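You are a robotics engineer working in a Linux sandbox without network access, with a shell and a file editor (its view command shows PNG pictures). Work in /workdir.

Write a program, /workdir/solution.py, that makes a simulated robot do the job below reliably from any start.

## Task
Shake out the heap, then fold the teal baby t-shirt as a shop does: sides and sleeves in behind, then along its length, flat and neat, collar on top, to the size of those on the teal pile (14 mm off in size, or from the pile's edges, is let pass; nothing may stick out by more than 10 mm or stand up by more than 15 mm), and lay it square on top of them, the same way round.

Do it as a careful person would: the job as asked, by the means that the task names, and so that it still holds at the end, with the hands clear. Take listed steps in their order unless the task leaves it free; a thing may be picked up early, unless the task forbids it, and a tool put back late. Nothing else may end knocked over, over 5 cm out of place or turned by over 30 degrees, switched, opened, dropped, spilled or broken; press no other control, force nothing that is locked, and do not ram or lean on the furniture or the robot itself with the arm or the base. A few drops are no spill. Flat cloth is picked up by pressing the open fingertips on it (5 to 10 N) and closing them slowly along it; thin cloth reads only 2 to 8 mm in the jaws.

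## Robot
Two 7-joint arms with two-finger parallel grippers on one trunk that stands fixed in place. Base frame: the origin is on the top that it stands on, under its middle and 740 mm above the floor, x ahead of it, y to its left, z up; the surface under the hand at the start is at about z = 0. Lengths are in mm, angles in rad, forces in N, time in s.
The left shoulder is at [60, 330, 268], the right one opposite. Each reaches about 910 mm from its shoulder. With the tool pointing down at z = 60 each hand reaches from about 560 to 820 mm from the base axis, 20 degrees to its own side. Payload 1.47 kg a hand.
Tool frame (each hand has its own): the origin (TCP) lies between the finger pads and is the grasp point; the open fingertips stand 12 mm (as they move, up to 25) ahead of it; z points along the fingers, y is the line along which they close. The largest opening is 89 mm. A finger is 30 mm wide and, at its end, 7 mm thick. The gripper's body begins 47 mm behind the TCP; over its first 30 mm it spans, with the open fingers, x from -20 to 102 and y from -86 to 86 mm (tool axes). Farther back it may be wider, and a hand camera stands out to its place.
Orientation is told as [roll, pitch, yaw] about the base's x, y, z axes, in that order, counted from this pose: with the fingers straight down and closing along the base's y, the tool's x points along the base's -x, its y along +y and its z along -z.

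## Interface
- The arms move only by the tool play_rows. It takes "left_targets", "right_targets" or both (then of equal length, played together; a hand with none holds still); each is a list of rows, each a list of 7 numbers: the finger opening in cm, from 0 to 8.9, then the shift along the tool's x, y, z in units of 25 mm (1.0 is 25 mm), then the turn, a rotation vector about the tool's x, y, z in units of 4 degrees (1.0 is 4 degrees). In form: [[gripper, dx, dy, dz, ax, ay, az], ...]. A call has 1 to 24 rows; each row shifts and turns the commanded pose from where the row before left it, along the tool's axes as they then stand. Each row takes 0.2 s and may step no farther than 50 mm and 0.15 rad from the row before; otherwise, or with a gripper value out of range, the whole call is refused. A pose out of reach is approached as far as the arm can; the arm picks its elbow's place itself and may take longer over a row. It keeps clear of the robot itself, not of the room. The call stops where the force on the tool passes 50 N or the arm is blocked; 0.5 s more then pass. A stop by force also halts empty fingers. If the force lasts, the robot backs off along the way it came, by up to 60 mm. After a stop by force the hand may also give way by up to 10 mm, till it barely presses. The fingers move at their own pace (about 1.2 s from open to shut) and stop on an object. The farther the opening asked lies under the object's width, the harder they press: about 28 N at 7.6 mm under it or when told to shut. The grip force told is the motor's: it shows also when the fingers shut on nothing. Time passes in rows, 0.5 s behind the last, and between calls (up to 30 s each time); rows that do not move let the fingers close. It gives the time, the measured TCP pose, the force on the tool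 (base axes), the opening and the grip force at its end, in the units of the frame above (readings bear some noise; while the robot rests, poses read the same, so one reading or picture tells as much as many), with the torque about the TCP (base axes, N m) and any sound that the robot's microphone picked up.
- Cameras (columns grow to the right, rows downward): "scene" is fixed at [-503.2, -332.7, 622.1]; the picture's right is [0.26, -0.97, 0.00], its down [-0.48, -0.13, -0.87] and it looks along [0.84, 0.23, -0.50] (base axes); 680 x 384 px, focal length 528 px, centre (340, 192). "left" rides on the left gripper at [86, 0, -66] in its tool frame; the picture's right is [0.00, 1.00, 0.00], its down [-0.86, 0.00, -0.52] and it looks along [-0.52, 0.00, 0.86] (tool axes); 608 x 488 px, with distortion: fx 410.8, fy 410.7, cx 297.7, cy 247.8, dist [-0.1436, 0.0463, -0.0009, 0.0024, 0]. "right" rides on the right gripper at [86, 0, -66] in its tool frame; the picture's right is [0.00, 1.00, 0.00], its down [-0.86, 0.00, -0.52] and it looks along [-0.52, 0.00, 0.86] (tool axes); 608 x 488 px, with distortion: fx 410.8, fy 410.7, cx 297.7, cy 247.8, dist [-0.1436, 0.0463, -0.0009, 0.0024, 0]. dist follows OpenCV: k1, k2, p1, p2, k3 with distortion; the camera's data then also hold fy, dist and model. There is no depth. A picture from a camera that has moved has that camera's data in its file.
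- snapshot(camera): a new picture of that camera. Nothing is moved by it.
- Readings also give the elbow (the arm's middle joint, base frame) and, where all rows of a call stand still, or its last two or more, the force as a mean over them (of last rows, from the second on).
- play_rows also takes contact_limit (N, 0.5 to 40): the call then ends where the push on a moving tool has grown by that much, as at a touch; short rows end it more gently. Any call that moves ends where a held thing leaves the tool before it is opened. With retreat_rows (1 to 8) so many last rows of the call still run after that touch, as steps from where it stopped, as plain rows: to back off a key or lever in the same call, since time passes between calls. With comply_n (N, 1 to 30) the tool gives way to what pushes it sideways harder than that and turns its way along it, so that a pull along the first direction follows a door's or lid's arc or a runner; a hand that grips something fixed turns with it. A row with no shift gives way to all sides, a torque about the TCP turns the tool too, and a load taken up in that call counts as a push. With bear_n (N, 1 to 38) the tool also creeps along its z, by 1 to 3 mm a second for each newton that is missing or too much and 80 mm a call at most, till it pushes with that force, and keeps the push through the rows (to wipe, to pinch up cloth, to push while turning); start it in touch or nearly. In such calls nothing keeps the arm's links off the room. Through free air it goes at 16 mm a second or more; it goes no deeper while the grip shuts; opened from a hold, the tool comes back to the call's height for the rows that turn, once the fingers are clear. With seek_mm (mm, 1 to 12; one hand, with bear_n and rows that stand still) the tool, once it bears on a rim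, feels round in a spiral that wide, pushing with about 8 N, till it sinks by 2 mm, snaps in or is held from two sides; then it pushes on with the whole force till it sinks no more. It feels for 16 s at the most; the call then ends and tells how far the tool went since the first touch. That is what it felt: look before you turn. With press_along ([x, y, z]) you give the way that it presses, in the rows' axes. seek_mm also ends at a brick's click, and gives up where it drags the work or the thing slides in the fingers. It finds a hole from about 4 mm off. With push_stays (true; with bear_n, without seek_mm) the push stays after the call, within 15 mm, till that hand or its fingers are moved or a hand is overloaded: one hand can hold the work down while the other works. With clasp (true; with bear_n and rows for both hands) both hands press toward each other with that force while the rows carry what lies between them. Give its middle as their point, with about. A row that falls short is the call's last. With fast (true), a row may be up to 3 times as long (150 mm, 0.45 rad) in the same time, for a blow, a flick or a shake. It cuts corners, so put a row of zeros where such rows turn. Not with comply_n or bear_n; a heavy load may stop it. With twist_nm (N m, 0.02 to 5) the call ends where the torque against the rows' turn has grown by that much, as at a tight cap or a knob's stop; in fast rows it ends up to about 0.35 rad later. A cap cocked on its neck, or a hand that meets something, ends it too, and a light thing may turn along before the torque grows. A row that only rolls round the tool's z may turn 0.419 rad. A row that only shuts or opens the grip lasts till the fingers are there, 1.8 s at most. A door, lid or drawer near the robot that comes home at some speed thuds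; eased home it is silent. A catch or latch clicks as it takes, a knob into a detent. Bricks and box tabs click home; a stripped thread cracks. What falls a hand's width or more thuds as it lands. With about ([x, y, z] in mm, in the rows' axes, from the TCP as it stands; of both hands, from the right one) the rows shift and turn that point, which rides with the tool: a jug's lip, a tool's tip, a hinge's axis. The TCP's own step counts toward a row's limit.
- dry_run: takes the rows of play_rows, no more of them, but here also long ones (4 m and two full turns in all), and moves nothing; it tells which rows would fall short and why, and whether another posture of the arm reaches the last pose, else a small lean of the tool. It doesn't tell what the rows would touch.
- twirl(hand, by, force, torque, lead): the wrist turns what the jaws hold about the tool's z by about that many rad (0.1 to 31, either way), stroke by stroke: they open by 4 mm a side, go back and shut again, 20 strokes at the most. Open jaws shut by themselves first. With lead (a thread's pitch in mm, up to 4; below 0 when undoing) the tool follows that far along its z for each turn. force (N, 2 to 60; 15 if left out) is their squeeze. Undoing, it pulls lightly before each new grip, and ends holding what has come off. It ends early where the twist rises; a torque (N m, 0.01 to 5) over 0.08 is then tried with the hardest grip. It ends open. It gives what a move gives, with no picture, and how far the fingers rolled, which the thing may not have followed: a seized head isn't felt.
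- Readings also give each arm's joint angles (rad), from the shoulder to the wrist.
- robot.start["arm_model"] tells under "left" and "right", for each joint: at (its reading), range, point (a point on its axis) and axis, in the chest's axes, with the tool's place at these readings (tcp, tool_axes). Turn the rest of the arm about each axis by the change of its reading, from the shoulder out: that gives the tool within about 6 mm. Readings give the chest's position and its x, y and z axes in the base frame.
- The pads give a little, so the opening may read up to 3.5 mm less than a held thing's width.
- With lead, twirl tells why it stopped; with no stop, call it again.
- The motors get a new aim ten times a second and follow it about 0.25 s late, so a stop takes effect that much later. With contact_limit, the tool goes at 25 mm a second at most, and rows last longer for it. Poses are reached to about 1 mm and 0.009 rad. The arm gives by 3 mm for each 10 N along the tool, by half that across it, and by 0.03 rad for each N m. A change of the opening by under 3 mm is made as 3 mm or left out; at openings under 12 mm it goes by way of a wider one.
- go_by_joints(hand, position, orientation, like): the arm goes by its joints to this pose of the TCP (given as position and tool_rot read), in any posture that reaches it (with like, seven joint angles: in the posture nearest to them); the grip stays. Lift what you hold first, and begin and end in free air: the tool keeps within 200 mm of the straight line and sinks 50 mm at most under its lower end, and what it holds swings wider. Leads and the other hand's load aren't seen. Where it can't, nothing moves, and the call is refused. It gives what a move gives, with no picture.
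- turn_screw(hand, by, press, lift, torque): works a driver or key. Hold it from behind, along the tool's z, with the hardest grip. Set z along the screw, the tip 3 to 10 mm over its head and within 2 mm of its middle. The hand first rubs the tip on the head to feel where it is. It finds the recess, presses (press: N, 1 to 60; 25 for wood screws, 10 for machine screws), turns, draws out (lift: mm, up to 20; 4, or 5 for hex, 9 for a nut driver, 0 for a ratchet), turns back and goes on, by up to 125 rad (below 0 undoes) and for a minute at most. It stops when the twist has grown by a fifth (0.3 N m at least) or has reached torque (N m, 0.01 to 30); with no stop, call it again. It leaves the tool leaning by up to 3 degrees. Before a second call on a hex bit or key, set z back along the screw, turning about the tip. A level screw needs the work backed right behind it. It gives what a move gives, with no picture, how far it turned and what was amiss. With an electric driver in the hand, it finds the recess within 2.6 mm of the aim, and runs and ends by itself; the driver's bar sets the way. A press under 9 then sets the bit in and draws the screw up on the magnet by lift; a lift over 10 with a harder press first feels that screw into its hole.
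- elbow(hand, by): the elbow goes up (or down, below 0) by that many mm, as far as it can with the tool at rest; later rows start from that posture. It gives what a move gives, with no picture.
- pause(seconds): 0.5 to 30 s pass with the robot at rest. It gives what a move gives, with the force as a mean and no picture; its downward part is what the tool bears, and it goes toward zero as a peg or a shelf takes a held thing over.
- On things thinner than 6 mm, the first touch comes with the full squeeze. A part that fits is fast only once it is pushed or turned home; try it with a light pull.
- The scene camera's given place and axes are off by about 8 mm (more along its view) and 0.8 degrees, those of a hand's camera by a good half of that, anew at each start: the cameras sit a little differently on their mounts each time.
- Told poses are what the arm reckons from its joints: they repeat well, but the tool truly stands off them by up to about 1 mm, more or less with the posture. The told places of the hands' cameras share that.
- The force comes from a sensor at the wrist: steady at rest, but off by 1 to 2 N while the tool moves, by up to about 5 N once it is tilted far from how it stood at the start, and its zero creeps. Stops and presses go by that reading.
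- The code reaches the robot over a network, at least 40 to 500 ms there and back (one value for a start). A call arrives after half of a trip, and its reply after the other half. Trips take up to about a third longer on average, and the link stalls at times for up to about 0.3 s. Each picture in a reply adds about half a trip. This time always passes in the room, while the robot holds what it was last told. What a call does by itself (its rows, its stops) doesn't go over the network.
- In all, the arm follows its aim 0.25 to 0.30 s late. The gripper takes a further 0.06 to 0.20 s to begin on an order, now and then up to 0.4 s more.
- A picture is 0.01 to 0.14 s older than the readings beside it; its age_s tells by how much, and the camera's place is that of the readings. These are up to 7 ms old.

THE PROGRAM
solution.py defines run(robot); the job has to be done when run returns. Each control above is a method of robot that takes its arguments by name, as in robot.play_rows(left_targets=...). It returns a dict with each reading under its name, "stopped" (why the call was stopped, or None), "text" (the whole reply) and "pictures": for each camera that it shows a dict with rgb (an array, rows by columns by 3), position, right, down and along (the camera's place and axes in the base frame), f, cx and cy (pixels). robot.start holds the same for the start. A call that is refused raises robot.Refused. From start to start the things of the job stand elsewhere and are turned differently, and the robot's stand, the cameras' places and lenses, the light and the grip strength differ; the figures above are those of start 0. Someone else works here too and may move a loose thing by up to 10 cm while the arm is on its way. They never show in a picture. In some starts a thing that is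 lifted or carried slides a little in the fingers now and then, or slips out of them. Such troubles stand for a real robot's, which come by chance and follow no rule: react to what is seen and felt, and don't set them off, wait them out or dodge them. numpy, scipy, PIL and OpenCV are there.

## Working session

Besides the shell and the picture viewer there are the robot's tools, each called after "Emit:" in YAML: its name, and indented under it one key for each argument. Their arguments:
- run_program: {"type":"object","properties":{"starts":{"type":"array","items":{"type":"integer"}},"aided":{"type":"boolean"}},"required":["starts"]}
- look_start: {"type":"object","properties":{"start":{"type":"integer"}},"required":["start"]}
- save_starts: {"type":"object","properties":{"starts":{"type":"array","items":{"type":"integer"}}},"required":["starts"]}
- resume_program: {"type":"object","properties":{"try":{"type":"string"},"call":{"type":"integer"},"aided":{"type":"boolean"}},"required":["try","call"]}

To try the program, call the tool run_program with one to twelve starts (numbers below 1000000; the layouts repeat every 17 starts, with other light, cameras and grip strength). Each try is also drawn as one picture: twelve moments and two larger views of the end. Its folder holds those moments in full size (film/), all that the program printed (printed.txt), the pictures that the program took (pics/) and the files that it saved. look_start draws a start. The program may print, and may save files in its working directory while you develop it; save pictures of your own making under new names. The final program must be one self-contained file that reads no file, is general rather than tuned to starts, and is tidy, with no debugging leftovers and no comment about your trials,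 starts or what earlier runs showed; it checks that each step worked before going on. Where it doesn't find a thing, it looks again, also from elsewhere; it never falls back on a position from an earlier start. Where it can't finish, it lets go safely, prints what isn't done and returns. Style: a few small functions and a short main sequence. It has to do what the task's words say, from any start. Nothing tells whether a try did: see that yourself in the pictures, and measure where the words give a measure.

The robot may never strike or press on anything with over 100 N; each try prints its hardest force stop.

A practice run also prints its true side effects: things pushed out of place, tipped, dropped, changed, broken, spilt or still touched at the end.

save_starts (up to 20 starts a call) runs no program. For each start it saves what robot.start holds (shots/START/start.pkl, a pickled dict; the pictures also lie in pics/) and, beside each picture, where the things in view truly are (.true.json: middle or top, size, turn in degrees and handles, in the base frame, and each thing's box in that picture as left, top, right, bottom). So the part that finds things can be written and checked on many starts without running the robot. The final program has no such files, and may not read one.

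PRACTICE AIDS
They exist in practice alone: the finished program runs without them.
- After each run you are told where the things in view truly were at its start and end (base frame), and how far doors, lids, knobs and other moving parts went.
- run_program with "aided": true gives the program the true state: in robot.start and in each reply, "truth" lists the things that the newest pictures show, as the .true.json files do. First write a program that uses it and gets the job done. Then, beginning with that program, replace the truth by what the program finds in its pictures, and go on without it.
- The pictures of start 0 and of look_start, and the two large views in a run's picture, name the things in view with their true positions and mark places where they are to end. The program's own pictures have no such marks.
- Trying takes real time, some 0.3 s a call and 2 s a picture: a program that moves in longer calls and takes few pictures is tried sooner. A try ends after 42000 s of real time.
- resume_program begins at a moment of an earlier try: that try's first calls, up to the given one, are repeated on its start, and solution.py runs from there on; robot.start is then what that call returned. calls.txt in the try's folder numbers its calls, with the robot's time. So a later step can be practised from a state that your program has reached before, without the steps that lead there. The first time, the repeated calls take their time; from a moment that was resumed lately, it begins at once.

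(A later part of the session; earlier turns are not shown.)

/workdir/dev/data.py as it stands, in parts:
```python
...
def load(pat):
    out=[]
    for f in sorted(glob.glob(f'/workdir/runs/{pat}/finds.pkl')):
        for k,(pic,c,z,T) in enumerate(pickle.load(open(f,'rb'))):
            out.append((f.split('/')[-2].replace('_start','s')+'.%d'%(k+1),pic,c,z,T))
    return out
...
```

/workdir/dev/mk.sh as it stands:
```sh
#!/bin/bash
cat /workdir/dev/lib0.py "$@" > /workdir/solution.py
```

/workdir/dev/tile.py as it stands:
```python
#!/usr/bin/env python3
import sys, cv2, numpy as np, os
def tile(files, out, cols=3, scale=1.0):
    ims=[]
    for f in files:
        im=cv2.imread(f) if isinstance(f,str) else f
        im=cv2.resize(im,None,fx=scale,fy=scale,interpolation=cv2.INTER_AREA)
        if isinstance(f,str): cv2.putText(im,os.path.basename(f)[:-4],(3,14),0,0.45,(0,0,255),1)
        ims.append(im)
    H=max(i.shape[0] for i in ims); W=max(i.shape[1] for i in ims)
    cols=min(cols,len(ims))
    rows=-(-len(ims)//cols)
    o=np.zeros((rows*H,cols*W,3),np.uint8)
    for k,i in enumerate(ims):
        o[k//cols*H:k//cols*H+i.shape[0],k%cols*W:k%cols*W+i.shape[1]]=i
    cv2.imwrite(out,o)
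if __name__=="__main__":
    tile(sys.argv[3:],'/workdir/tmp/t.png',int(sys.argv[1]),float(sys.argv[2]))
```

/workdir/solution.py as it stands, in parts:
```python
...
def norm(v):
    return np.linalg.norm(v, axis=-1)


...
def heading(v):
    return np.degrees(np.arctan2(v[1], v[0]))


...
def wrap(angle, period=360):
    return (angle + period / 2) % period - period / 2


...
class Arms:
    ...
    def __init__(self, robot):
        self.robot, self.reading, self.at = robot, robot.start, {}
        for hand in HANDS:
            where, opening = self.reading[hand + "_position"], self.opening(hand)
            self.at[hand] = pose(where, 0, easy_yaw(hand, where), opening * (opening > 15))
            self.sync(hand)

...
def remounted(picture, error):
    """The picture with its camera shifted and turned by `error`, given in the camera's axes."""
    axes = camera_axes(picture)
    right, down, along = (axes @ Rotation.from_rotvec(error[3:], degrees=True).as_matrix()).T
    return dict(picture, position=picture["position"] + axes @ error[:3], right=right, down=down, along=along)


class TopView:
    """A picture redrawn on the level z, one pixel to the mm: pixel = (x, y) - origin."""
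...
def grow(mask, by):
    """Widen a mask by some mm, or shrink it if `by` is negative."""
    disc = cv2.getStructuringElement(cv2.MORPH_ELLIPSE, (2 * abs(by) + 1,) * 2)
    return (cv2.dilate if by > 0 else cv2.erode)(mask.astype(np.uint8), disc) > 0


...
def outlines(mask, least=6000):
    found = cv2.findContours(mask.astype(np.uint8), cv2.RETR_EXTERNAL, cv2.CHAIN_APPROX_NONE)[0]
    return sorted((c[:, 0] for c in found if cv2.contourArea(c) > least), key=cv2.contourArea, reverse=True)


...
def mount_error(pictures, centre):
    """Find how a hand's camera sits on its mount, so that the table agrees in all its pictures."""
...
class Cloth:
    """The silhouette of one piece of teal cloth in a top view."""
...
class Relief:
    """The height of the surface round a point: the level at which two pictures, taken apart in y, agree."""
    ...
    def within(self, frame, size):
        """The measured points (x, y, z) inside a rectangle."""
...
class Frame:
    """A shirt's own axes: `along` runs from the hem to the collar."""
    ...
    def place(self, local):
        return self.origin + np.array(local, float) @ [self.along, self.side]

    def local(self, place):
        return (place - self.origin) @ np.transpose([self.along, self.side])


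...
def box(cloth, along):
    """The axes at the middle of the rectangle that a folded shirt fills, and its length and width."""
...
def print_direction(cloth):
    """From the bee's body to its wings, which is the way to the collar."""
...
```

```bash
cd /workdir; cat > dev/verify.py <<'EOF'
"""python3 dev/verify.py RUN : measure the end state of each try from its own pictures"""
import sys,glob,os,json
exec(open('/workdir/solution.py').read())
np.set_printoptions(precision=1,suppress=True,linewidth=200)
def loadpic(f):
    j=json.load(open(f[:-4]+'.json')); p={k:(np.array(v) if isinstance(v,list) else v) for k,v in j.items()}
    p['rgb']=cv2.imread(f)[...,::-1]; return p
def cloth_of(pic,c,z):
    v=TopView(pic,c,z,(280,280))
    return min([Cloth(v,k) for k in outlines(grow(grow(v.teal,2),-2))],key=lambda k:norm(k.centre-c))
ims=[]
for d in sorted(glob.glob(f'/workdir/runs/{sys.argv[1]}_start*')):
  try:
    F=[f for f in sorted(glob.glob(d+'/pics/*_right.png'),key=lambda f:int(os.path.basename(f).split('_')[0]))][1:]
    err=mount_error([loadpic(f) for f in F[:4]],np.array([260,-350]))
    L=lambda f: remounted(loadpic(f),err)
    last=L(F[-1]); c=last['position'][:2]
    P=[L(f) for f in F[4:12]]
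    k=[i for i in range(len(P)-1) if abs(P[i]['position'][2]-335)<8 and abs(P[i+1]['position'][2]-335)<8 and abs(P[i]['position'][1]-P[i+1]['position'][1])>70][0]
    c=cloth_of(P[k+2],c,20).centre
    top=np.percentile(Relief(P[k:k+2],c,20).within(Frame(c,[1,0]),120)[:,2],90)
    pc=cloth_of(P[k+2],c,top-20); pile,size=box(pc,print_direction(pc))
    cl=cloth_of(last,pile.origin,top+11); o=pile.local(cl.outline)
    over=np.array([o.max(0),-o.min(0)])-size/2
    rel=Relief([L(F[-3]),L(F[-2])],pile.origin,top); pts=rel.within(pile,size-12)[:,2]-top
    fr,sz=box(cl,pile.along)
    print(d[-8:],'pile',pile.origin,'%.0f'%heading(pile.along),size,'top %.1f'%top,'| over collar/left/fold/right',over.ravel(),'outline size',sz,'| height med %.1f p99 %.1f'%(np.median(pts),np.percentile(pts,99)),'print turn %.0f'%wrap(heading(print_direction(cl))-heading(print_direction(pc))))
    v=TopView(last,pile.origin,top+14,(200,200))
    S=1.6; M=np.c_[-pile.side/S,-pile.along/S,pile.place([120,120])-v.origin]
    im=cv2.warpAffine(v.rgb,M,(int(240*S),)*2,flags=cv2.WARP_INVERSE_MAP|cv2.INTER_CUBIC)
    for g,col in ((0,(255,0,0)),(14,(255,255,0))):
        a=((120-size[::-1]/2-g)*S).astype(int); b=((120+size[::-1]/2+g)*S).astype(int); cv2.rectangle(im,a.tolist(),b.tolist(),col,1)
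    cv2.putText(im,d[-3:],(4,16),0,0.6,(0,0,0),2); ims.append(im)
  except Exception as e: print(d[-8:],'ERR',repr(e))
while len(ims)%4: ims.append(ims[0]*0)
cv2.imwrite('/workdir/tmp/t.png',np.vstack([np.hstack(ims[i:i+4]) for i in range(0,len(ims),4)])[...,::-1])
EOF
mkdir -p tmp; time python3 dev/verify.py 054
```

```text
start374 pile [ 245.2 -573.3] -9 [177.5 163.5] top 38.0 | over collar/left/fold/right [ 3.6  3.6 -3.5  1.9] outline size [172.6 160.5] | height med 22.5 p99 28.5 print turn -7
start375 pile [ 181.5 -529. ] 27 [177.4 162.2] top 39.5 | over collar/left/fold/right [-3.2  4.5  1.2  3.2] outline size [170.9 163.8] | height med 21.0 p99 27.0 print turn 0
start377 pile [ 176.9 -533.1] -17 [176.5 161.4] top 42.5 | over collar/left/fold/right [-1.7  5.   1.8  3.3] outline size [176.3 164.8] | height med 21.0 p99 28.5 print turn -5
start378 pile [ 215.7 -593.6] -21 [176.9 162.6] top 38.0 | over collar/left/fold/right [-5.3  5.   2.9  4.7] outline size [172.  167.5] | height med 22.5 p99 27.0 print turn -2
start380 pile [ 203.1 -481.1] -7 [177.6 163.9] top 38.0 | over collar/left/fold/right [ 5.9 -1.  -3.4  4.9] outline size [175.  163.1] | height med 21.0 p99 27.0 print turn -7
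start382 pile [ 188.7 -510.7] 25 [177.5 163.8] top 38.0 | over collar/left/fold/right [-0.6  6.3  0.9  3.5] outline size [175.5 165.4] | height med 22.5 p99 27.0 print turn -4
start383 pile [ 222.4 -594.4] 26 [177.2 162.7] top 38.0 | over collar/left/fold/right [-4.6  4.  -2.9  4. ] outline size [170.2 165. ] | height med 22.5 p99 28.5 print turn -9
start385 pile [ 226.5 -590.1] -12 [176.8 162.6] top 39.5 | over collar/left/fold/right [ 0.2  1.9 -0.5  5.6] outline size [174.1 165.6] | height med 21.0 p99 27.0 print turn -7
start386 pile [ 193.1 -558.7] -8 [177.7 163.6] top 36.5 | over collar/left/fold/right [-0.9  5.2 -0.6  5.2] outline size [170.6 164.5] | height med 21.0 p99 28.5 print turn -8
start388 ERR IndexError('list index out of range')
start389 pile [ 199.7 -533. ] 1 [177.4 162.1] top 38.0 | over collar/left/fold/right [-5.3 -1.4 -3.4  4.5] outline size [168. 162.] | height med 22.5 p99 28.5 print turn -8
start390 pile [ 233.  -582.2] 36 [177.6 162.9] top 41.0 | over collar/left/fold/right [-5.7  0.2  0.   2.6] outline size [170.6 163.7] | height med 21.0 p99 27.0 print turn -1
real	0m53.807s
user	0m55.745s
sys	0m0.548s
```

View /workdir/tmp/t.png

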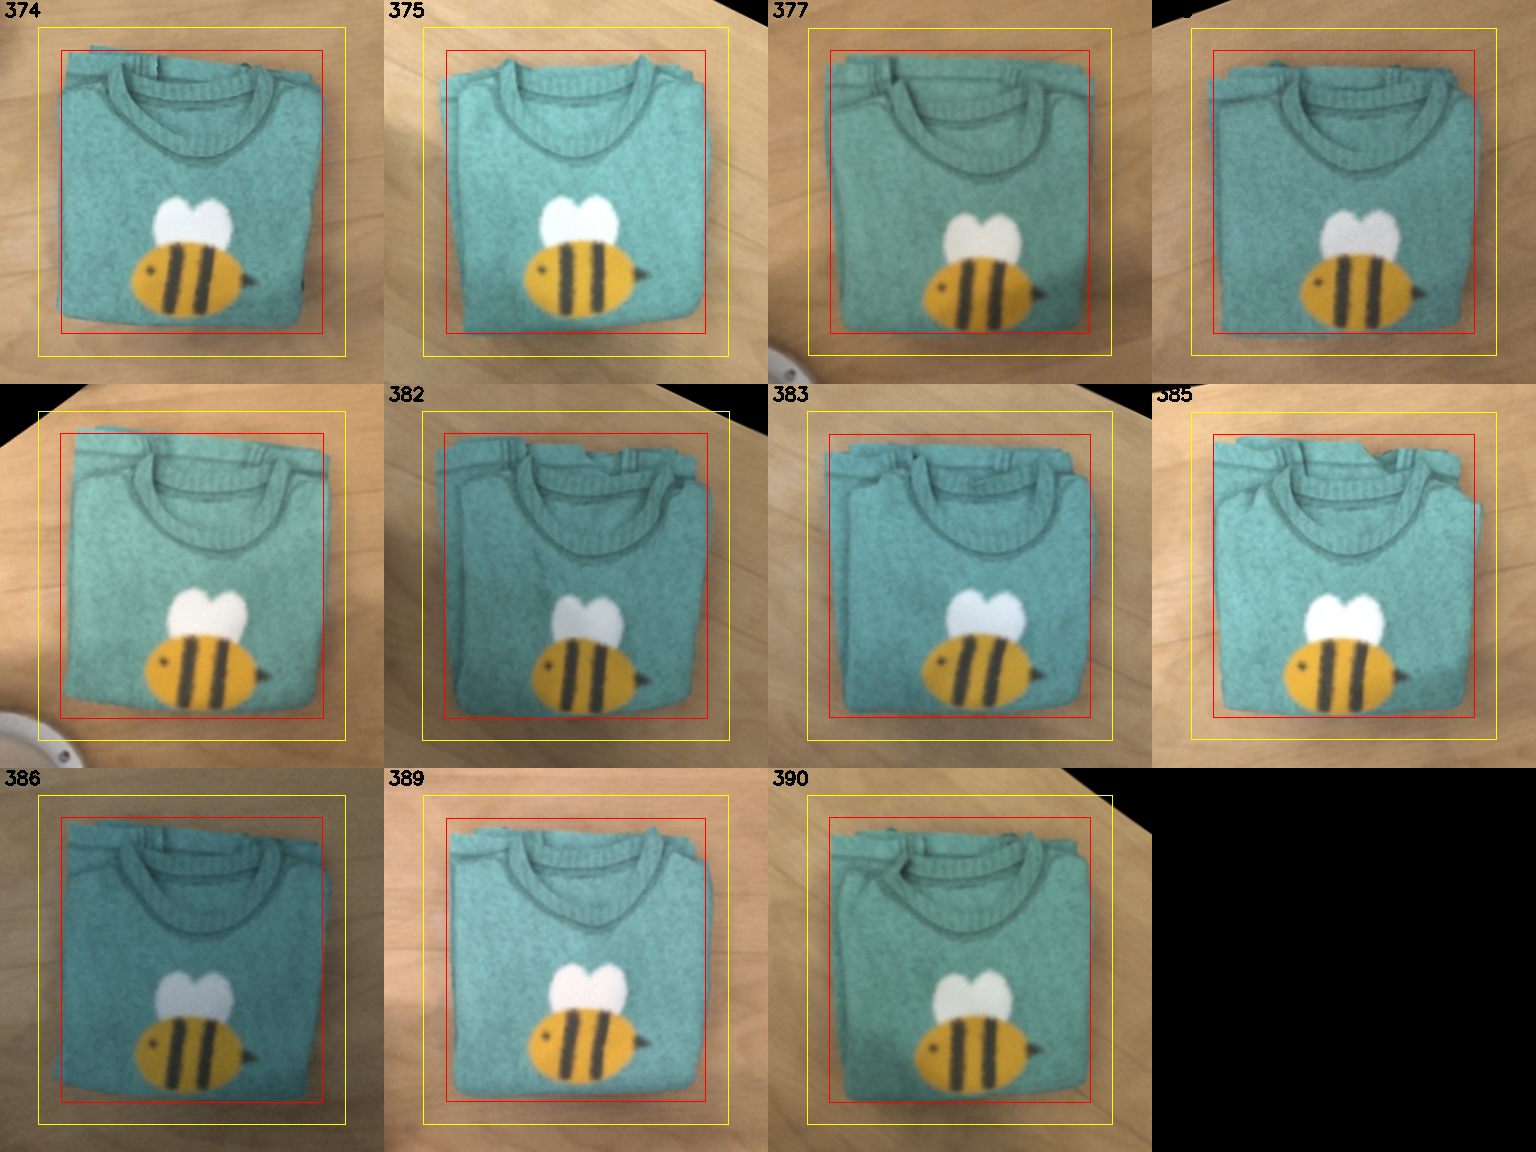

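```bash
cd /workdir; cat runs/054_start388/printed.txt; python3 - <<'EOF'
import glob,json,os
F=sorted(glob.glob('/workdir/runs/054_start388/pics/*.json'),key=lambda f:int(os.path.basename(f).split('_')[0]))
for f in F[:22]+F[-5:]: print(os.path.basename(f),json.load(open(f))['position'])
EOF
```

```text
The shirt lies folded on the pile.
000_left.json [304.9, -36.0, 355.7]
000_scene.json [-661.0, -532.5, 992.0]
000_right.json [307.4, -521.0, 404.0]
004_left.json [281.4, 99.8, 519.8]
005_right.json [280.5, -519.8, 515.5]
009_left.json [281.3, 209.3, 420.0]
010_right.json [280.5, -329.9, 416.1]
015_left.json [430.9, 120.3, 479.9]
016_right.json [431.0, -300.3, 476.0]
020_left.json [281.8, 329.5, 519.8]
021_right.json [280.7, -149.6, 516.4]
026_right.json [210.4, -563.8, 376.4]
030_right.json [237.0, -518.3, 331.3]
034_right.json [236.8, -608.4, 331.4]
037_right.json [212.3, -564.2, 325.8]
043_right.json [190.3, -101.0, 516.3]
062_left.json [257.2, -0.7, 519.7]
081_left.json [257.4, 0.0, 519.2]
096_left.json [209.8, -2.1, 519.2]
099_left.json [265.4, -3.1, 559.9]
115_left.json [269.9, -2.6, 519.8]
130_left.json [268.5, 30.7, 519.8]
228_right.json [238.2, -519.2, 348.8]
231_right.json [238.4, -608.3, 348.9]
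242_right.json [238.4, -519.3, 348.8]
245_right.json [238.0, -608.5, 348.9]
249_right.json [212.7, -564.4, 396.8]
```

View /workdir/runs/054_start388/film.png

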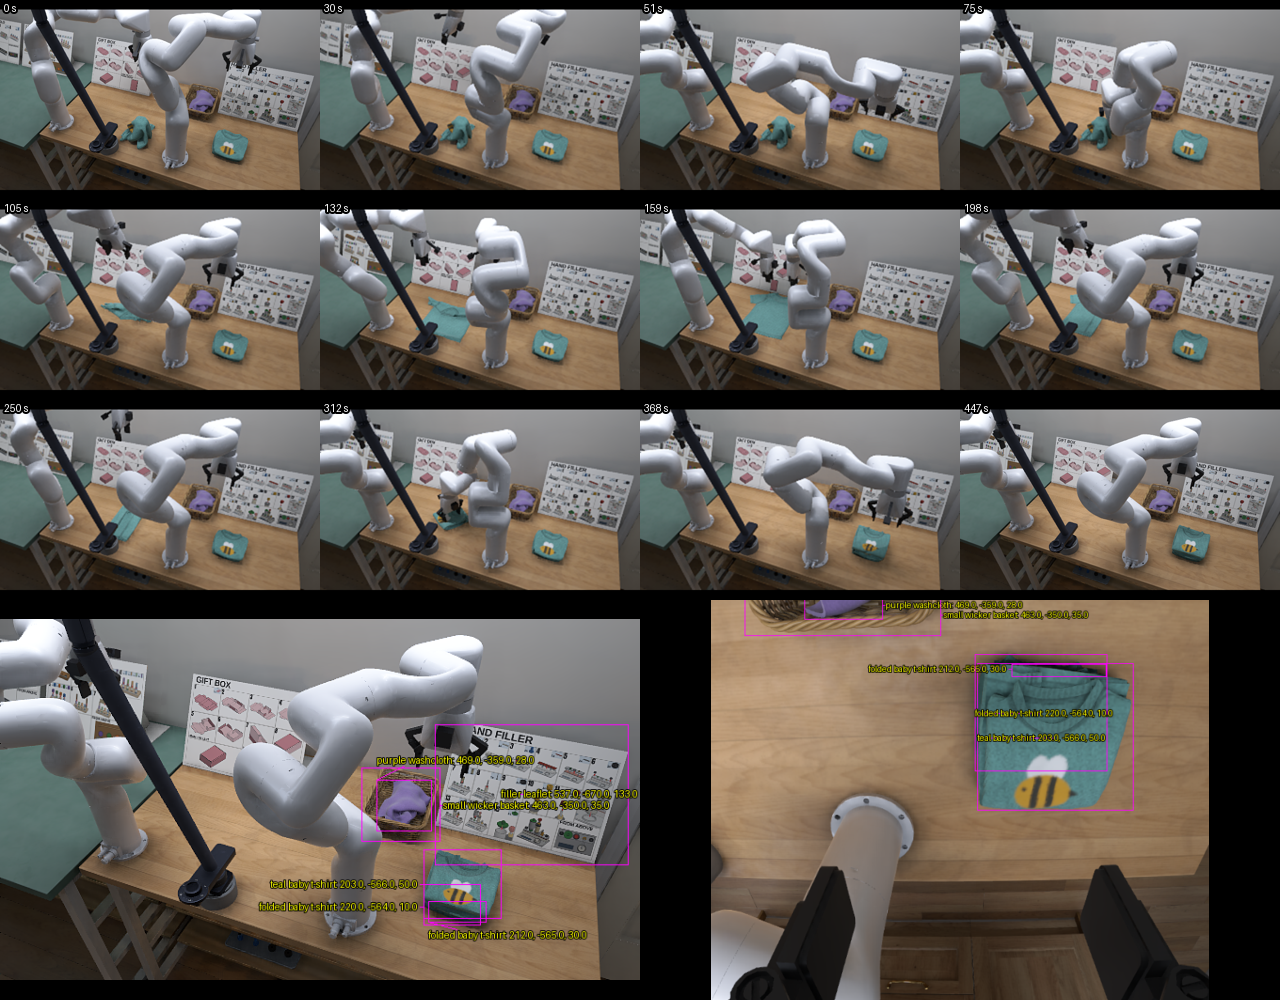

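```bash
cd /workdir; sed -i 's/-335)<8/-335)<16/g' dev/verify.py; sed -i "s#{sys.argv\[1\]}_start\*#{sys.argv[1]}*#" dev/verify.py; python3 dev/verify.py 054_start388; python3 - <<'EOF'
import json,glob
for s in range(17):
    seen={}
    for f in glob.glob(f'/workdir/shots/{s}/**/*.true.json',recursive=True):
        j=json.load(open(f))
        for t in (j if isinstance(j,list) else j.get('things',j.get('truth',[]))):
            seen.setdefault((t.get('name'),tuple(t.get('middle',t.get('top')))),t)
    print(s,[(k[0][:14],[round(v) for v in k[1]],t.get('turned')) for k,t in seen.items()])
EOF
```

```text
start388 pile [ 212.2 -564.3] -2 [177.8 162.8] top 38.0 | over collar/left/fold/right [-2.  -0.5 -2.5  2.5] outline size [171.8 163.2] | height med 22.5 p99 27.0 print turn -4Traceback (most recent call last):
  File "<stdin>", line 7, in <module>
TypeError: 'NoneType' object is not iterable
```

Emit:
look_start:
  start: 2

```text
time_s: 0.0
left_position: [266.2, 411.5, 265.1]
left_tool_rot: [0.0, 0.0, 0.0]
left_ft_force: [0.0, 0.0, 0.0]
left_wrist_torque: [0.0, 0.0, 0.0]
left_gripper_width: 88.8
left_finger_force: 0.1
left_joint angles: [-0.986, -1.035, 0.401, 2.632, 0.344, 1.513, 2.347]
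left_elbow: [-47.9, 129.1, 459.1]
right_position: [462.0, 34.8, 275.1]
right_tool_rot: [0.002, 0.0, -0.002]
right_ft_force: [0.0, 0.0, 0.0]
right_wrist_torque: [0.0, 0.0, 0.0]
right_gripper_width: 88.8
right_finger_force: 0.1
right_joint angles: [0.644, 0.223, 0.105, 1.628, -0.023, 1.29, -2.386]
right_elbow: [148.9, -256.2, 541.9]
chest position: [0.2, -0.0, 268.0]
chest axes: [[1.0, 0.0, 0.0], [0.0, 1.0, 0.0], [0.0, 0.0, 1.0]]
pictures: runs/055_start2/pics/000_scene.png, runs/055_start2/pics/000_right.png, runs/055_start2/pics/000_left.png
```

```bash
cd /workdir; python3 dev/tile.py 2 1.2 runs/055_start2/pics/000_scene.png runs/055_start2/pics/000_right.png runs/055_start2/pics/000_left.png; python3 - <<'EOF'
import json,glob
for s in range(17):
    seen={}
    for f in glob.glob(f'/workdir/shots/{s}/**/*.true.json',recursive=True):
        j=json.load(open(f))
        if s==0 and 'scene' in f: print(str(j)[:600])
        for t in (j if isinstance(j,list) else j.get('things',j.get('truth',[]))):
            m=[v for k,v in t.items() if 'middle' in k or 'top' in k]
            seen.setdefault((t.get('name'),tuple(m[0]) if m else ()),t)
    print(s,[(k[0][:8],[round(v) for v in k[1]],[v for kk,v in t.items() if 'turn' in kk]) for k,t in seen.items() if 'leaf' not in k[0] and 'purple' not in k[0]])
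EOF
```

```text
{'time_s': 0.0, 'things': [{'name': 'teal baby t-shirt', 'centre': [133.0, -106.0, 32.0], 'corners': [[53.0, -35.0, 13.0], [52.0, -167.0, 14.0], [209.0, -166.0, 6.0], [217.0, -61.0, 8.0]], 'top_z': 108.0, 'own_corners': [[86.0, -141.0, 2.0], [119.0, -129.0, 2.0], [216.0, -157.0, 5.0], [98.0, -33.0, 6.0]], 'lies_open': 0.23, 'neck': [217.0, -61.0, 8.0], 'box': [251, 257, 355, 361]}, {'name': 'box leaflet', 'centre': [537.0, 180.0, 133.0], 'size': [420.0, 193.0, 265.0], 'yaw': -90.0, 'tilt': 0, 'foot_top_z': [0.0, 265.0], 'box': [159, 68, 343, 218]}, {'name': 'purple washcloth', 'centre': [469.0Traceback (most recent call last):
  File "<stdin>", line 9, in <module>
TypeError: 'float' object is not iterable
```

View /workdir/tmp/t.png

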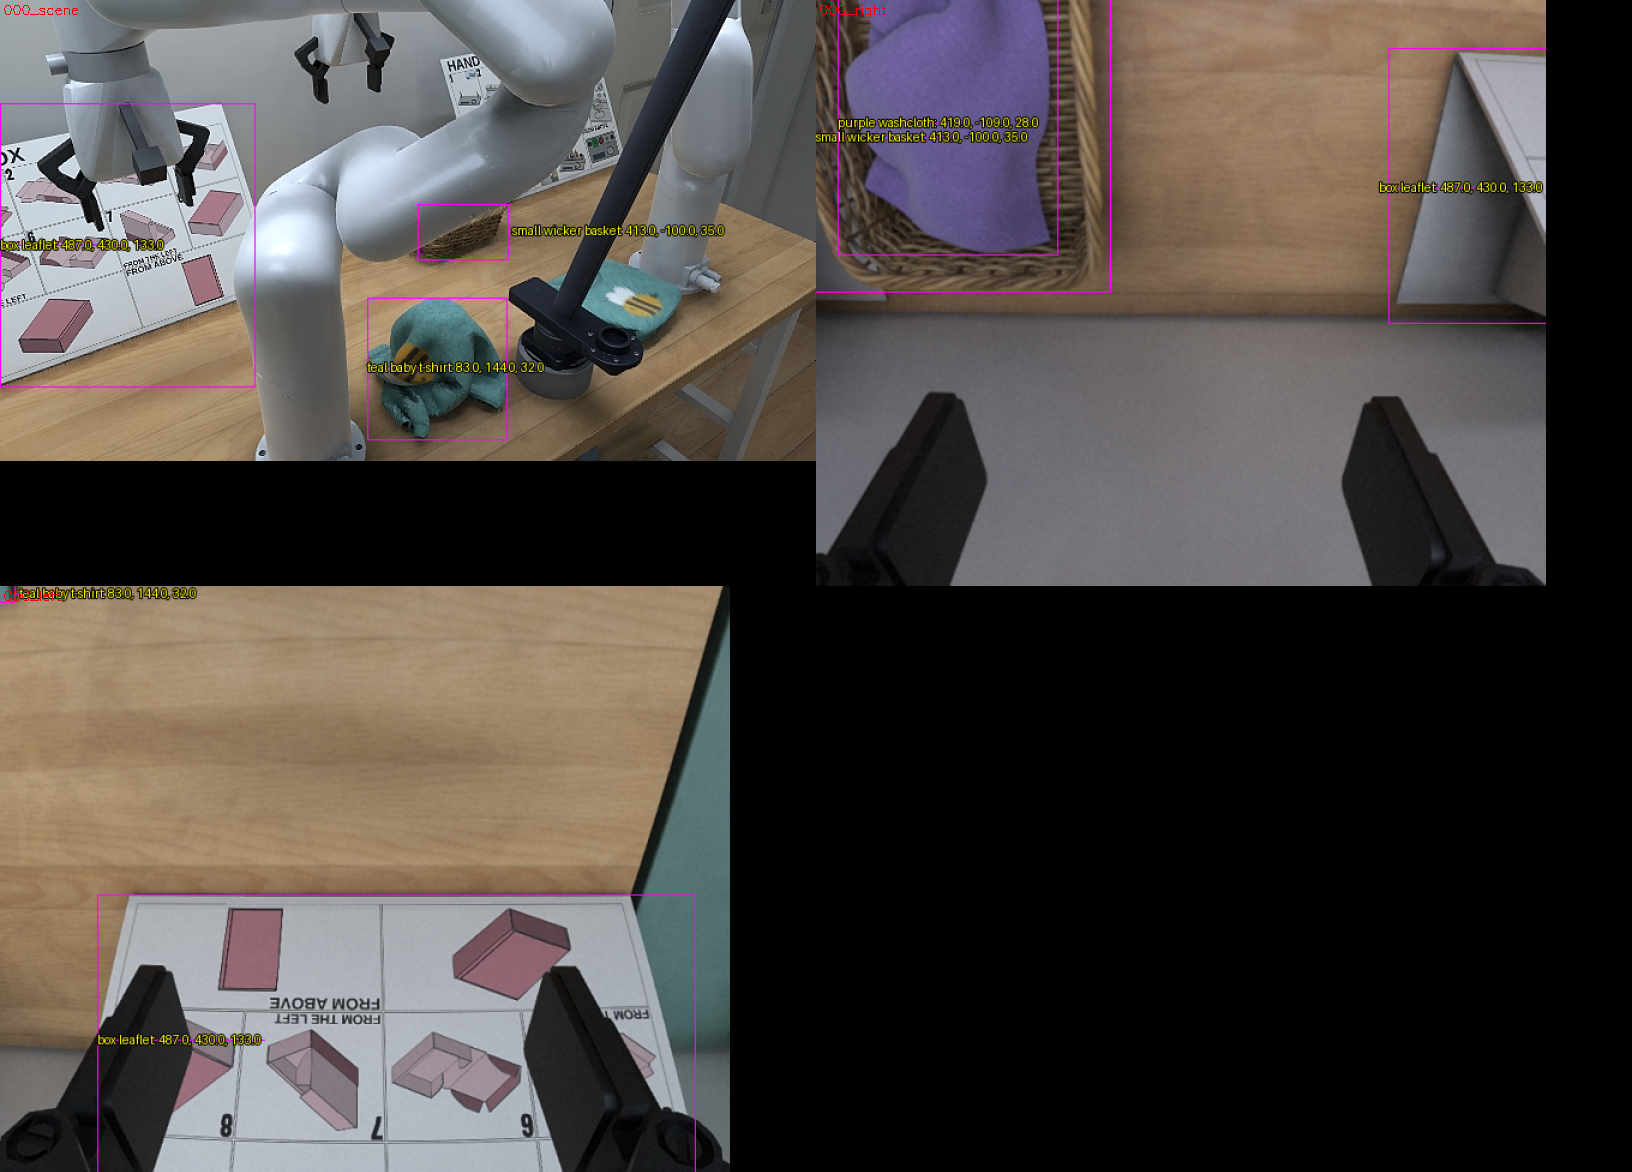

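Emit:
run_program:
  starts: [376,379,381,384,387,396,398,401,404]

```text
start 376: the program ran to its end; ended at 301 s after 128 calls; force stops 0; side effects: none; picture: runs/056_start376/film.png
truly, at the start (base frame, mm): teal baby t-shirt middle [83.0, 144.0, 32.0], its own corners (two of the hem, then the upper outer ends) [[36.0, 108.0, 2.0], [69.0, 121.0, 2.0], [166.0, 93.0, 5.0], [48.0, 217.0, 6.0]], the middle of its top edge [167.0, 189.0, 8.0], 23% lying open; box leaflet middle [487.0, 430.0, 133.0], turned -90.0 degrees; small wicker basket middle [413.0, -100.0, 35.0], turned -90.0 degrees; purple washcloth middle [419.0, -109.0, 28.0], its own corners [[429.0, -101.0, 11.0], [513.0, -73.0, 19.0], [518.0, -52.0, 27.0], [309.0, -48.0, 27.0]], 25% lying open
truly, at the end (base frame, mm): teal baby t-shirt middle [83.0, 144.0, 32.0], its own corners (two of the hem, then the upper outer ends) [[36.0, 108.0, 2.0], [69.0, 121.0, 2.0], [166.0, 93.0, 5.0], [48.0, 217.0, 6.0]], the middle of its top edge [167.0, 189.0, 8.0], 23% lying open; box leaflet middle [487.0, 430.0, 133.0], turned -90.0 degrees; filler leaflet middle [487.0, -420.0, 133.0], turned -90.0 degrees
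This attempt is given up: there is no room between the two arms to spread the shirt.
This attempt is given up: there is no room between the two arms to spread the shirt.
This attempt is given up: there is no room between the two arms to spread the shirt.
This attempt is given up: there is no room between the two arms to spread the shirt.
This attempt is given up: there is no room between the two arms to spread the shirt.
This attempt is given up: there is no room between the two arms to spread the shirt.
This attempt is given up: there is no room between the two arms to spread the shirt.
Not done: the shirt does not lie folded and square on the pile.

start 379: the program ran to its end; ended at 587 s after 274 calls; force stops 0; side effects: none; picture: runs/056_start379/film.png
truly, at the start (base frame, mm): teal baby t-shirt middle [133.0, -106.0, 32.0], its own corners (two of the hem, then the upper outer ends) [[86.0, -142.0, 2.0], [119.0, -129.0, 2.0], [216.0, -157.0, 5.0], [98.0, -33.0, 6.0]], the middle of its top edge [217.0, -61.0, 8.0], 23% lying open; purple washcloth middle [469.0, -359.0, 28.0], its own corners [[479.0, -351.0, 11.0], [563.0, -323.0, 19.0], [568.0, -302.0, 27.0], [359.0, -298.0, 27.0]], 25% lying open; small wicker basket middle [463.0, -350.0, 35.0], turned -90.0 degrees; box leaflet middle [537.0, 180.0, 133.0], turned -90.0 degrees; filler leaflet middle [537.0, -670.0, 133.0], turned -90.0 degrees; folded baby t-shirt middle [179.0, -545.0, 30.0], turned -118.0 degrees; folded baby t-shirt middle [187.0, -547.0, 10.0], turned -120.0 degrees
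truly, at the end (base frame, mm): teal baby t-shirt middle [175.0, -534.0, 52.0], its own corners (two of the hem, then the upper outer ends) [[275.0, -541.0, 52.0], [236.0, -602.0, 56.0], [146.0, -573.0, 49.0], [181.0, -538.0, 46.0]], the middle of its top edge [233.0, -582.0, 55.0], 28% lying open; folded baby t-shirt middle [179.0, -545.0, 30.0], turned -118.0 degrees; folded baby t-shirt middle [187.0, -547.0, 10.0], turned -120.0 degrees; purple washcloth middle [469.0, -359.0, 28.0], its own corners [[479.0, -351.0, 11.0], [563.0, -323.0, 19.0], [568.0, -302.0, 27.0], [359.0, -298.0, 27.0]], 25% lying open; small wicker basket middle [463.0, -350.0, 35.0], turned -90.0 degrees; filler leaflet middle [537.0, -670.0, 133.0], turned -90.0 degrees
The shirt lies folded on the pile.

start 381: the program ran to its end; ended at 593 s after 259 calls; force stops 0; side effects: none; picture: runs/056_start381/film.png
truly, at the start (base frame, mm): teal baby t-shirt middle [133.0, -106.0, 32.0], its own corners (two of the hem, then the upper outer ends) [[86.0, -141.0, 2.0], [119.0, -129.0, 2.0], [216.0, -157.0, 5.0], [98.0, -33.0, 6.0]], the middle of its top edge [217.0, -61.0, 8.0], 23% lying open; box leaflet middle [537.0, 180.0, 133.0], turned -90.0 degrees; filler leaflet middle [537.0, -670.0, 133.0], turned -90.0 degrees; folded baby t-shirt middle [167.0, -495.0, 30.0], turned -109.0 degrees; purple washcloth middle [469.0, -359.0, 28.0], its own corners [[479.0, -351.0, 11.0], [563.0, -323.0, 19.0], [568.0, -302.0, 27.0], [359.0, -298.0, 27.0]], 25% lying open; folded baby t-shirt middle [175.0, -500.0, 10.0], turned -112.0 degrees; small wicker basket middle [463.0, -350.0, 35.0], turned -90.0 degrees
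truly, at the end (base frame, mm): teal baby t-shirt middle [160.0, -492.0, 51.0], its own corners (two of the hem, then the upper outer ends) [[256.0, -492.0, 56.0], [225.0, -550.0, 49.0], [191.0, -476.0, 49.0], [162.0, -529.0, 54.0]], the middle of its top edge [232.0, -513.0, 46.0], 29% lying open; folded baby t-shirt middle [167.0, -495.0, 30.0], turned -109.0 degrees; folded baby t-shirt middle [175.0, -500.0, 10.0], turned -112.0 degrees; purple washcloth middle [469.0, -359.0, 28.0], its own corners [[479.0, -351.0, 11.0], [563.0, -323.0, 19.0], [568.0, -302.0, 27.0], [359.0, -298.0, 27.0]], 25% lying open; small wicker basket middle [463.0, -350.0, 35.0], turned -90.0 degrees; filler leaflet middle [537.0, -670.0, 133.0], turned -90.0 degrees
The shirt lies folded on the pile.

start 384: the program ran to its end; ended at 535 s after 259 calls; force stops 0; side effects: none; picture: runs/056_start384/film.png
truly, at the start (base frame, mm): teal baby t-shirt middle [133.0, -106.0, 32.0], its own corners (two of the hem, then the upper outer ends) [[86.0, -142.0, 2.0], [119.0, -129.0, 2.0], [216.0, -157.0, 5.0], [98.0, -33.0, 6.0]], the middle of its top edge [217.0, -61.0, 8.0], 23% lying open; filler leaflet middle [537.0, -670.0, 133.0], turned -90.0 degrees; folded baby t-shirt middle [182.0, -533.0, 30.0], turned -94.0 degrees; purple washcloth middle [469.0, -359.0, 28.0], its own corners [[479.0, -351.0, 11.0], [563.0, -323.0, 19.0], [568.0, -302.0, 27.0], [359.0, -298.0, 27.0]], 25% lying open; folded baby t-shirt middle [191.0, -534.0, 10.0], turned -97.0 degrees; small wicker basket middle [463.0, -350.0, 35.0], turned -90.0 degrees; box leaflet middle [537.0, 180.0, 133.0], turned -90.0 degrees
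truly, at the end (base frame, mm): teal baby t-shirt middle [174.0, -532.0, 51.0], its own corners (two of the hem, then the upper outer ends) [[266.0, -504.0, 52.0], [253.0, -580.0, 51.0], [179.0, -569.0, 47.0], [177.0, -479.0, 52.0]], the middle of its top edge [242.0, -548.0, 47.0], 29% lying open; folded baby t-shirt middle [183.0, -533.0, 30.0], turned -94.0 degrees; folded baby t-shirt middle [191.0, -534.0, 10.0], turned -97.0 degrees; purple washcloth middle [469.0, -359.0, 28.0], its own corners [[479.0, -351.0, 11.0], [563.0, -323.0, 19.0], [568.0, -302.0, 27.0], [359.0, -298.0, 27.0]], 25% lying open; small wicker basket middle [463.0, -350.0, 35.0], turned -90.0 degrees; filler leaflet middle [537.0, -670.0, 133.0], turned -90.0 degrees
The shirt lies folded on the pile.

start 387: the program ran to its end; ended at 502 s after 232 calls; force stops 0; side effects: none; picture: runs/056_start387/film.png
truly, at the start (base frame, mm): teal baby t-shirt middle [133.0, -106.0, 32.0], its own corners (two of the hem, then the upper outer ends) [[86.0, -141.0, 2.0], [119.0, -129.0, 2.0], [216.0, -157.0, 5.0], [98.0, -33.0, 6.0]], the middle of its top edge [217.0, -61.0, 8.0], 23% lying open; filler leaflet middle [537.0, -670.0, 133.0], turned -90.0 degrees; purple washcloth middle [469.0, -359.0, 28.0], its own corners [[479.0, -351.0, 11.0], [563.0, -323.0, 19.0], [568.0, -302.0, 27.0], [359.0, -298.0, 27.0]], 25% lying open; small wicker basket middle [463.0, -350.0, 35.0], turned -90.0 degrees; folded baby t-shirt middle [126.0, -529.0, 30.0], turned -120.0 degrees; box leaflet middle [537.0, 180.0, 133.0], turned -90.0 degrees
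truly, at the end (base frame, mm): teal baby t-shirt middle [119.0, -527.0, 50.0], its own corners (two of the hem, then the upper outer ends) [[221.0, -528.0, 54.0], [174.0, -596.0, 57.0], [145.0, -506.0, 45.0], [122.0, -538.0, 51.0]], the middle of its top edge [175.0, -574.0, 50.0], 31% lying open; folded baby t-shirt middle [126.0, -529.0, 30.0], turned -120.0 degrees; folded baby t-shirt middle [134.0, -530.0, 10.0], turned -122.0 degrees; purple washcloth middle [469.0, -359.0, 28.0], its own corners [[479.0, -351.0, 11.0], [563.0, -323.0, 19.0], [568.0, -302.0, 27.0], [359.0, -298.0, 27.0]], 25% lying open; small wicker basket middle [463.0, -350.0, 35.0], turned -90.0 degrees; filler leaflet middle [537.0, -670.0, 133.0], turned -90.0 degrees
The shirt lies folded on the pile.

start 396: the program ran to its end; ended at 1655 s after 739 calls; force stops 0; side effects: none; picture: runs/056_start396/film.png
truly, at the start (base frame, mm): teal baby t-shirt middle [133.0, -106.0, 32.0], its own corners (two of the hem, then the upper outer ends) [[86.0, -141.0, 2.0], [119.0, -129.0, 2.0], [216.0, -157.0, 5.0], [98.0, -33.0, 6.0]], the middle of its top edge [217.0, -61.0, 8.0], 23% lying open; purple washcloth middle [469.0, -359.0, 28.0], its own corners [[479.0, -351.0, 11.0], [563.0, -323.0, 19.0], [568.0, -302.0, 27.0], [359.0, -298.0, 27.0]], 25% lying open; small wicker basket middle [463.0, -350.0, 35.0], turned -90.0 degrees; box leaflet middle [537.0, 180.0, 133.0], turned -90.0 degrees; folded baby t-shirt middle [179.0, -545.0, 30.0], turned -118.0 degrees; folded baby t-shirt middle [187.0, -547.0, 10.0], turned -120.0 degrees; filler leaflet middle [537.0, -670.0, 133.0], turned -90.0 degrees
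truly, at the end (base frame, mm): teal baby t-shirt middle [170.0, -537.0, 51.0], its own corners (two of the hem, then the upper outer ends) [[266.0, -546.0, 55.0], [228.0, -619.0, 53.0], [138.0, -571.0, 50.0], [192.0, -514.0, 51.0]], the middle of its top edge [227.0, -583.0, 46.0], 30% lying open; folded baby t-shirt middle [180.0, -545.0, 30.0], turned -118.0 degrees; folded baby t-shirt middle [187.0, -547.0, 10.0], turned -120.0 degrees; purple washcloth middle [469.0, -359.0, 28.0], its own corners [[479.0, -351.0, 11.0], [563.0, -323.0, 19.0], [568.0, -302.0, 27.0], [359.0, -298.0, 27.0]], 25% lying open; small wicker basket middle [463.0, -350.0, 35.0], turned -90.0 degrees; filler leaflet middle [537.0, -670.0, 133.0], turned -90.0 degrees
This attempt is given up: the shirt does not lie square on the pile.
The shirt lies folded on the pile.

start 398: the program ran to its end; ended at 474 s after 207 calls; force stops 0; side effects: none; picture: runs/056_start398/film.png
truly, at the start (base frame, mm): teal baby t-shirt middle [133.0, -106.0, 32.0], its own corners (two of the hem, then the upper outer ends) [[86.0, -142.0, 2.0], [119.0, -129.0, 2.0], [216.0, -157.0, 5.0], [98.0, -33.0, 6.0]], the middle of its top edge [217.0, -61.0, 8.0], 23% lying open; filler leaflet middle [537.0, -670.0, 133.0], turned -90.0 degrees; box leaflet middle [537.0, 180.0, 133.0], turned -90.0 degrees; purple washcloth middle [469.0, -359.0, 28.0], its own corners [[479.0, -351.0, 11.0], [563.0, -323.0, 19.0], [568.0, -302.0, 27.0], [359.0, -298.0, 27.0]], 25% lying open; small wicker basket middle [463.0, -350.0, 35.0], turned -90.0 degrees; folded baby t-shirt middle [167.0, -495.0, 30.0], turned -109.0 degrees; folded baby t-shirt middle [175.0, -500.0, 10.0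], turned -112.0 degrees
truly, at the end (base frame, mm): teal baby t-shirt middle [161.0, -491.0, 51.0], its own corners (two of the hem, then the upper outer ends) [[253.0, -493.0, 55.0], [227.0, -558.0, 57.0], [181.0, -468.0, 48.0], [154.0, -501.0, 56.0]], the middle of its top edge [227.0, -525.0, 56.0], 29% lying open; folded baby t-shirt middle [167.0, -495.0, 30.0], turned -109.0 degrees; folded baby t-shirt middle [175.0, -500.0, 10.0], turned -112.0 degrees; purple washcloth middle [469.0, -359.0, 28.0], its own corners [[479.0, -351.0, 11.0], [563.0, -323.0, 19.0], [568.0, -302.0, 27.0], [359.0, -298.0, 27.0]], 25% lying open; small wicker basket middle [463.0, -350.0, 35.0], turned -90.0 degrees; filler leaflet middle [537.0, -670.0, 133.0], turned -90.0 degrees
The shirt lies folded on the pile.

start 401: the program ran to its end; ended at 1878 s after 773 calls; force stops 0; side effects: none; picture: runs/056_start401/film.png
truly, at the start (base frame, mm): teal baby t-shirt middle [133.0, -106.0, 32.0], its own corners (two of the hem, then the upper outer ends) [[86.0, -142.0, 2.0], [119.0, -129.0, 2.0], [216.0, -157.0, 5.0], [98.0, -33.0, 6.0]], the middle of its top edge [217.0, -61.0, 8.0], 23% lying open; purple washcloth middle [469.0, -359.0, 28.0], its own corners [[479.0, -351.0, 11.0], [563.0, -323.0, 19.0], [568.0, -302.0, 27.0], [359.0, -298.0, 27.0]], 25% lying open; small wicker basket middle [463.0, -350.0, 35.0], turned -90.0 degrees; box leaflet middle [537.0, 180.0, 133.0], turned -90.0 degrees; filler leaflet middle [537.0, -670.0, 133.0], turned -90.0 degrees; folded baby t-shirt middle [182.0, -533.0, 30.0], turned -94.0 degrees; folded baby t-shirt middle [191.0, -534.0, 10.0], turned -97.0 degrees
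truly, at the end (base frame, mm): teal baby t-shirt middle [173.0, -531.0, 51.0], its own corners (two of the hem, then the upper outer ends) [[266.0, -492.0, 55.0], [259.0, -569.0, 55.0], [164.0, -574.0, 51.0], [177.0, -536.0, 49.0]], the middle of its top edge [247.0, -553.0, 54.0], 29% lying open; folded baby t-shirt middle [183.0, -533.0, 30.0], turned -94.0 degrees; folded baby t-shirt middle [191.0, -534.0, 10.0], turned -97.0 degrees; purple washcloth middle [469.0, -359.0, 28.0], its own corners [[479.0, -351.0, 11.0], [563.0, -323.0, 19.0], [568.0, -302.0, 27.0], [359.0, -298.0, 27.0]], 25% lying open; small wicker basket middle [463.0, -350.0, 35.0], turned -90.0 degrees; filler leaflet middle [537.0, -670.0, 133.0], turned -90.0 degrees
This attempt is given up: stopped in row 4 (right hand): the held thing left the tool; the commanded pose is now the measured one.
This attempt is given up: the shirt would not spread out flat.
The shirt lies folded on the pile.

start 404: the program ran to its end; ended at 1368 s after 665 calls; force stops 0; side effects: none; picture: runs/056_start404/film.png
truly, at the start (base frame, mm): teal baby t-shirt middle [133.0, -106.0, 32.0], its own corners (two of the hem, then the upper outer ends) [[86.0, -141.0, 2.0], [119.0, -129.0, 2.0], [216.0, -157.0, 5.0], [98.0, -33.0, 6.0]], the middle of its top edge [217.0, -61.0, 8.0], 23% lying open; box leaflet middle [537.0, 180.0, 133.0], turned -90.0 degrees; filler leaflet middle [537.0, -670.0, 133.0], turned -90.0 degrees; small wicker basket middle [463.0, -350.0, 35.0], turned -90.0 degrees; purple washcloth middle [469.0, -359.0, 28.0], its own corners [[479.0, -351.0, 11.0], [563.0, -323.0, 19.0], [568.0, -302.0, 27.0], [359.0, -298.0, 27.0]], 25% lying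 open; folded baby t-shirt middle [126.0, -529.0, 30.0], turned -120.0 degrees; folded baby t-shirt middle [134.0, -530.0, 10.0], turned -122.0 degrees
truly, at the end (base frame, mm): teal baby t-shirt middle [121.0, -517.0, 50.0], its own corners (two of the hem, then the upper outer ends) [[222.0, -540.0, 53.0], [178.0, -595.0, 55.0], [143.0, -488.0, 50.0], [116.0, -537.0, 50.0]], the middle of its top edge [176.0, -564.0, 47.0], 30% lying open; folded baby t-shirt middle [127.0, -529.0, 30.0], turned -120.0 degrees; folded baby t-shirt middle [134.0, -530.0, 10.0], turned -122.0 degrees; purple washcloth middle [469.0, -359.0, 28.0], its own corners [[479.0, -351.0, 11.0], [563.0, -323.0, 19.0], [568.0, -302.0, 27.0], [359.0, -298.0, 27.0]], 25% lying open; small wicker basket middle [463.0, -350.0, 35.0], turned -90.0 degrees; filler leaflet middle [537.0, -670.0, 133.0], turned -90.0 degrees
This attempt is given up: the shirt does not lie square on the pile.
The shirt lies folded on the pile.
```

```bash
cd /workdir; python3 dev/verify.py 056
```

```text
start376 ERR IndexError('list index out of range')
start379 pile [ 178.1 -545.1] -28 [178.1 163.5] top 38.0 | over collar/left/fold/right [-0.6  4.5 -1.  -4.5] outline size [175.3 157.6] | height med 24.0 p99 30.0 print turn -6
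start381 pile [ 167.7 -494.4] -20 [178.5 163.3] top 38.0 | over collar/left/fold/right [-0.6  1.5 -1.7  0.2] outline size [175.2 164.4] | height med 22.5 p99 28.5 print turn -4
start384 pile [ 181.9 -534.3] -4 [178.2 163.4] top 39.5 | over collar/left/fold/right [-1.6  3.  -1.   6. ] outline size [173.8 165.1] | height med 24.0 p99 30.0 print turn -4
start387 pile [ 124.7 -530.7] -30 [181.9 165.2] top 38.0 | over collar/left/fold/right [-0.9  4.1 -3.1  4.7] outline size [177.2 172.4] | height med 22.5 p99 28.5 print turn -2
start396 pile [ 178.8 -545.1] -28 [178.5 163.3] top 38.0 | over collar/left/fold/right [-3.7  6.3  1.9  0.8] outline size [176.2 164.6] | height med 22.5 p99 28.5 print turn -6
start398 pile [ 165.8 -496.2] -20 [178.6 163.8] top 38.0 | over collar/left/fold/right [ 1.3  2.9 -5.7  3.9] outline size [171.1 167.1] | height med 22.5 p99 28.5 print turn -7
start401 pile [ 181.2 -532.1] -4 [178.1 163. ] top 36.5 | over collar/left/fold/right [-0.4  4.6 -2.5  5.6] outline size [171.2 164.1] | height med 25.5 p99 31.5 print turn -7
start404 pile [ 126.7 -529.6] -29 [181.6 165.3] top 38.0 | over collar/left/fold/right [ 1.1  9.2 -3.6 -4.5] outline size [177.8 165.8] | height med 21.0 p99 30.0 print turn -3
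```

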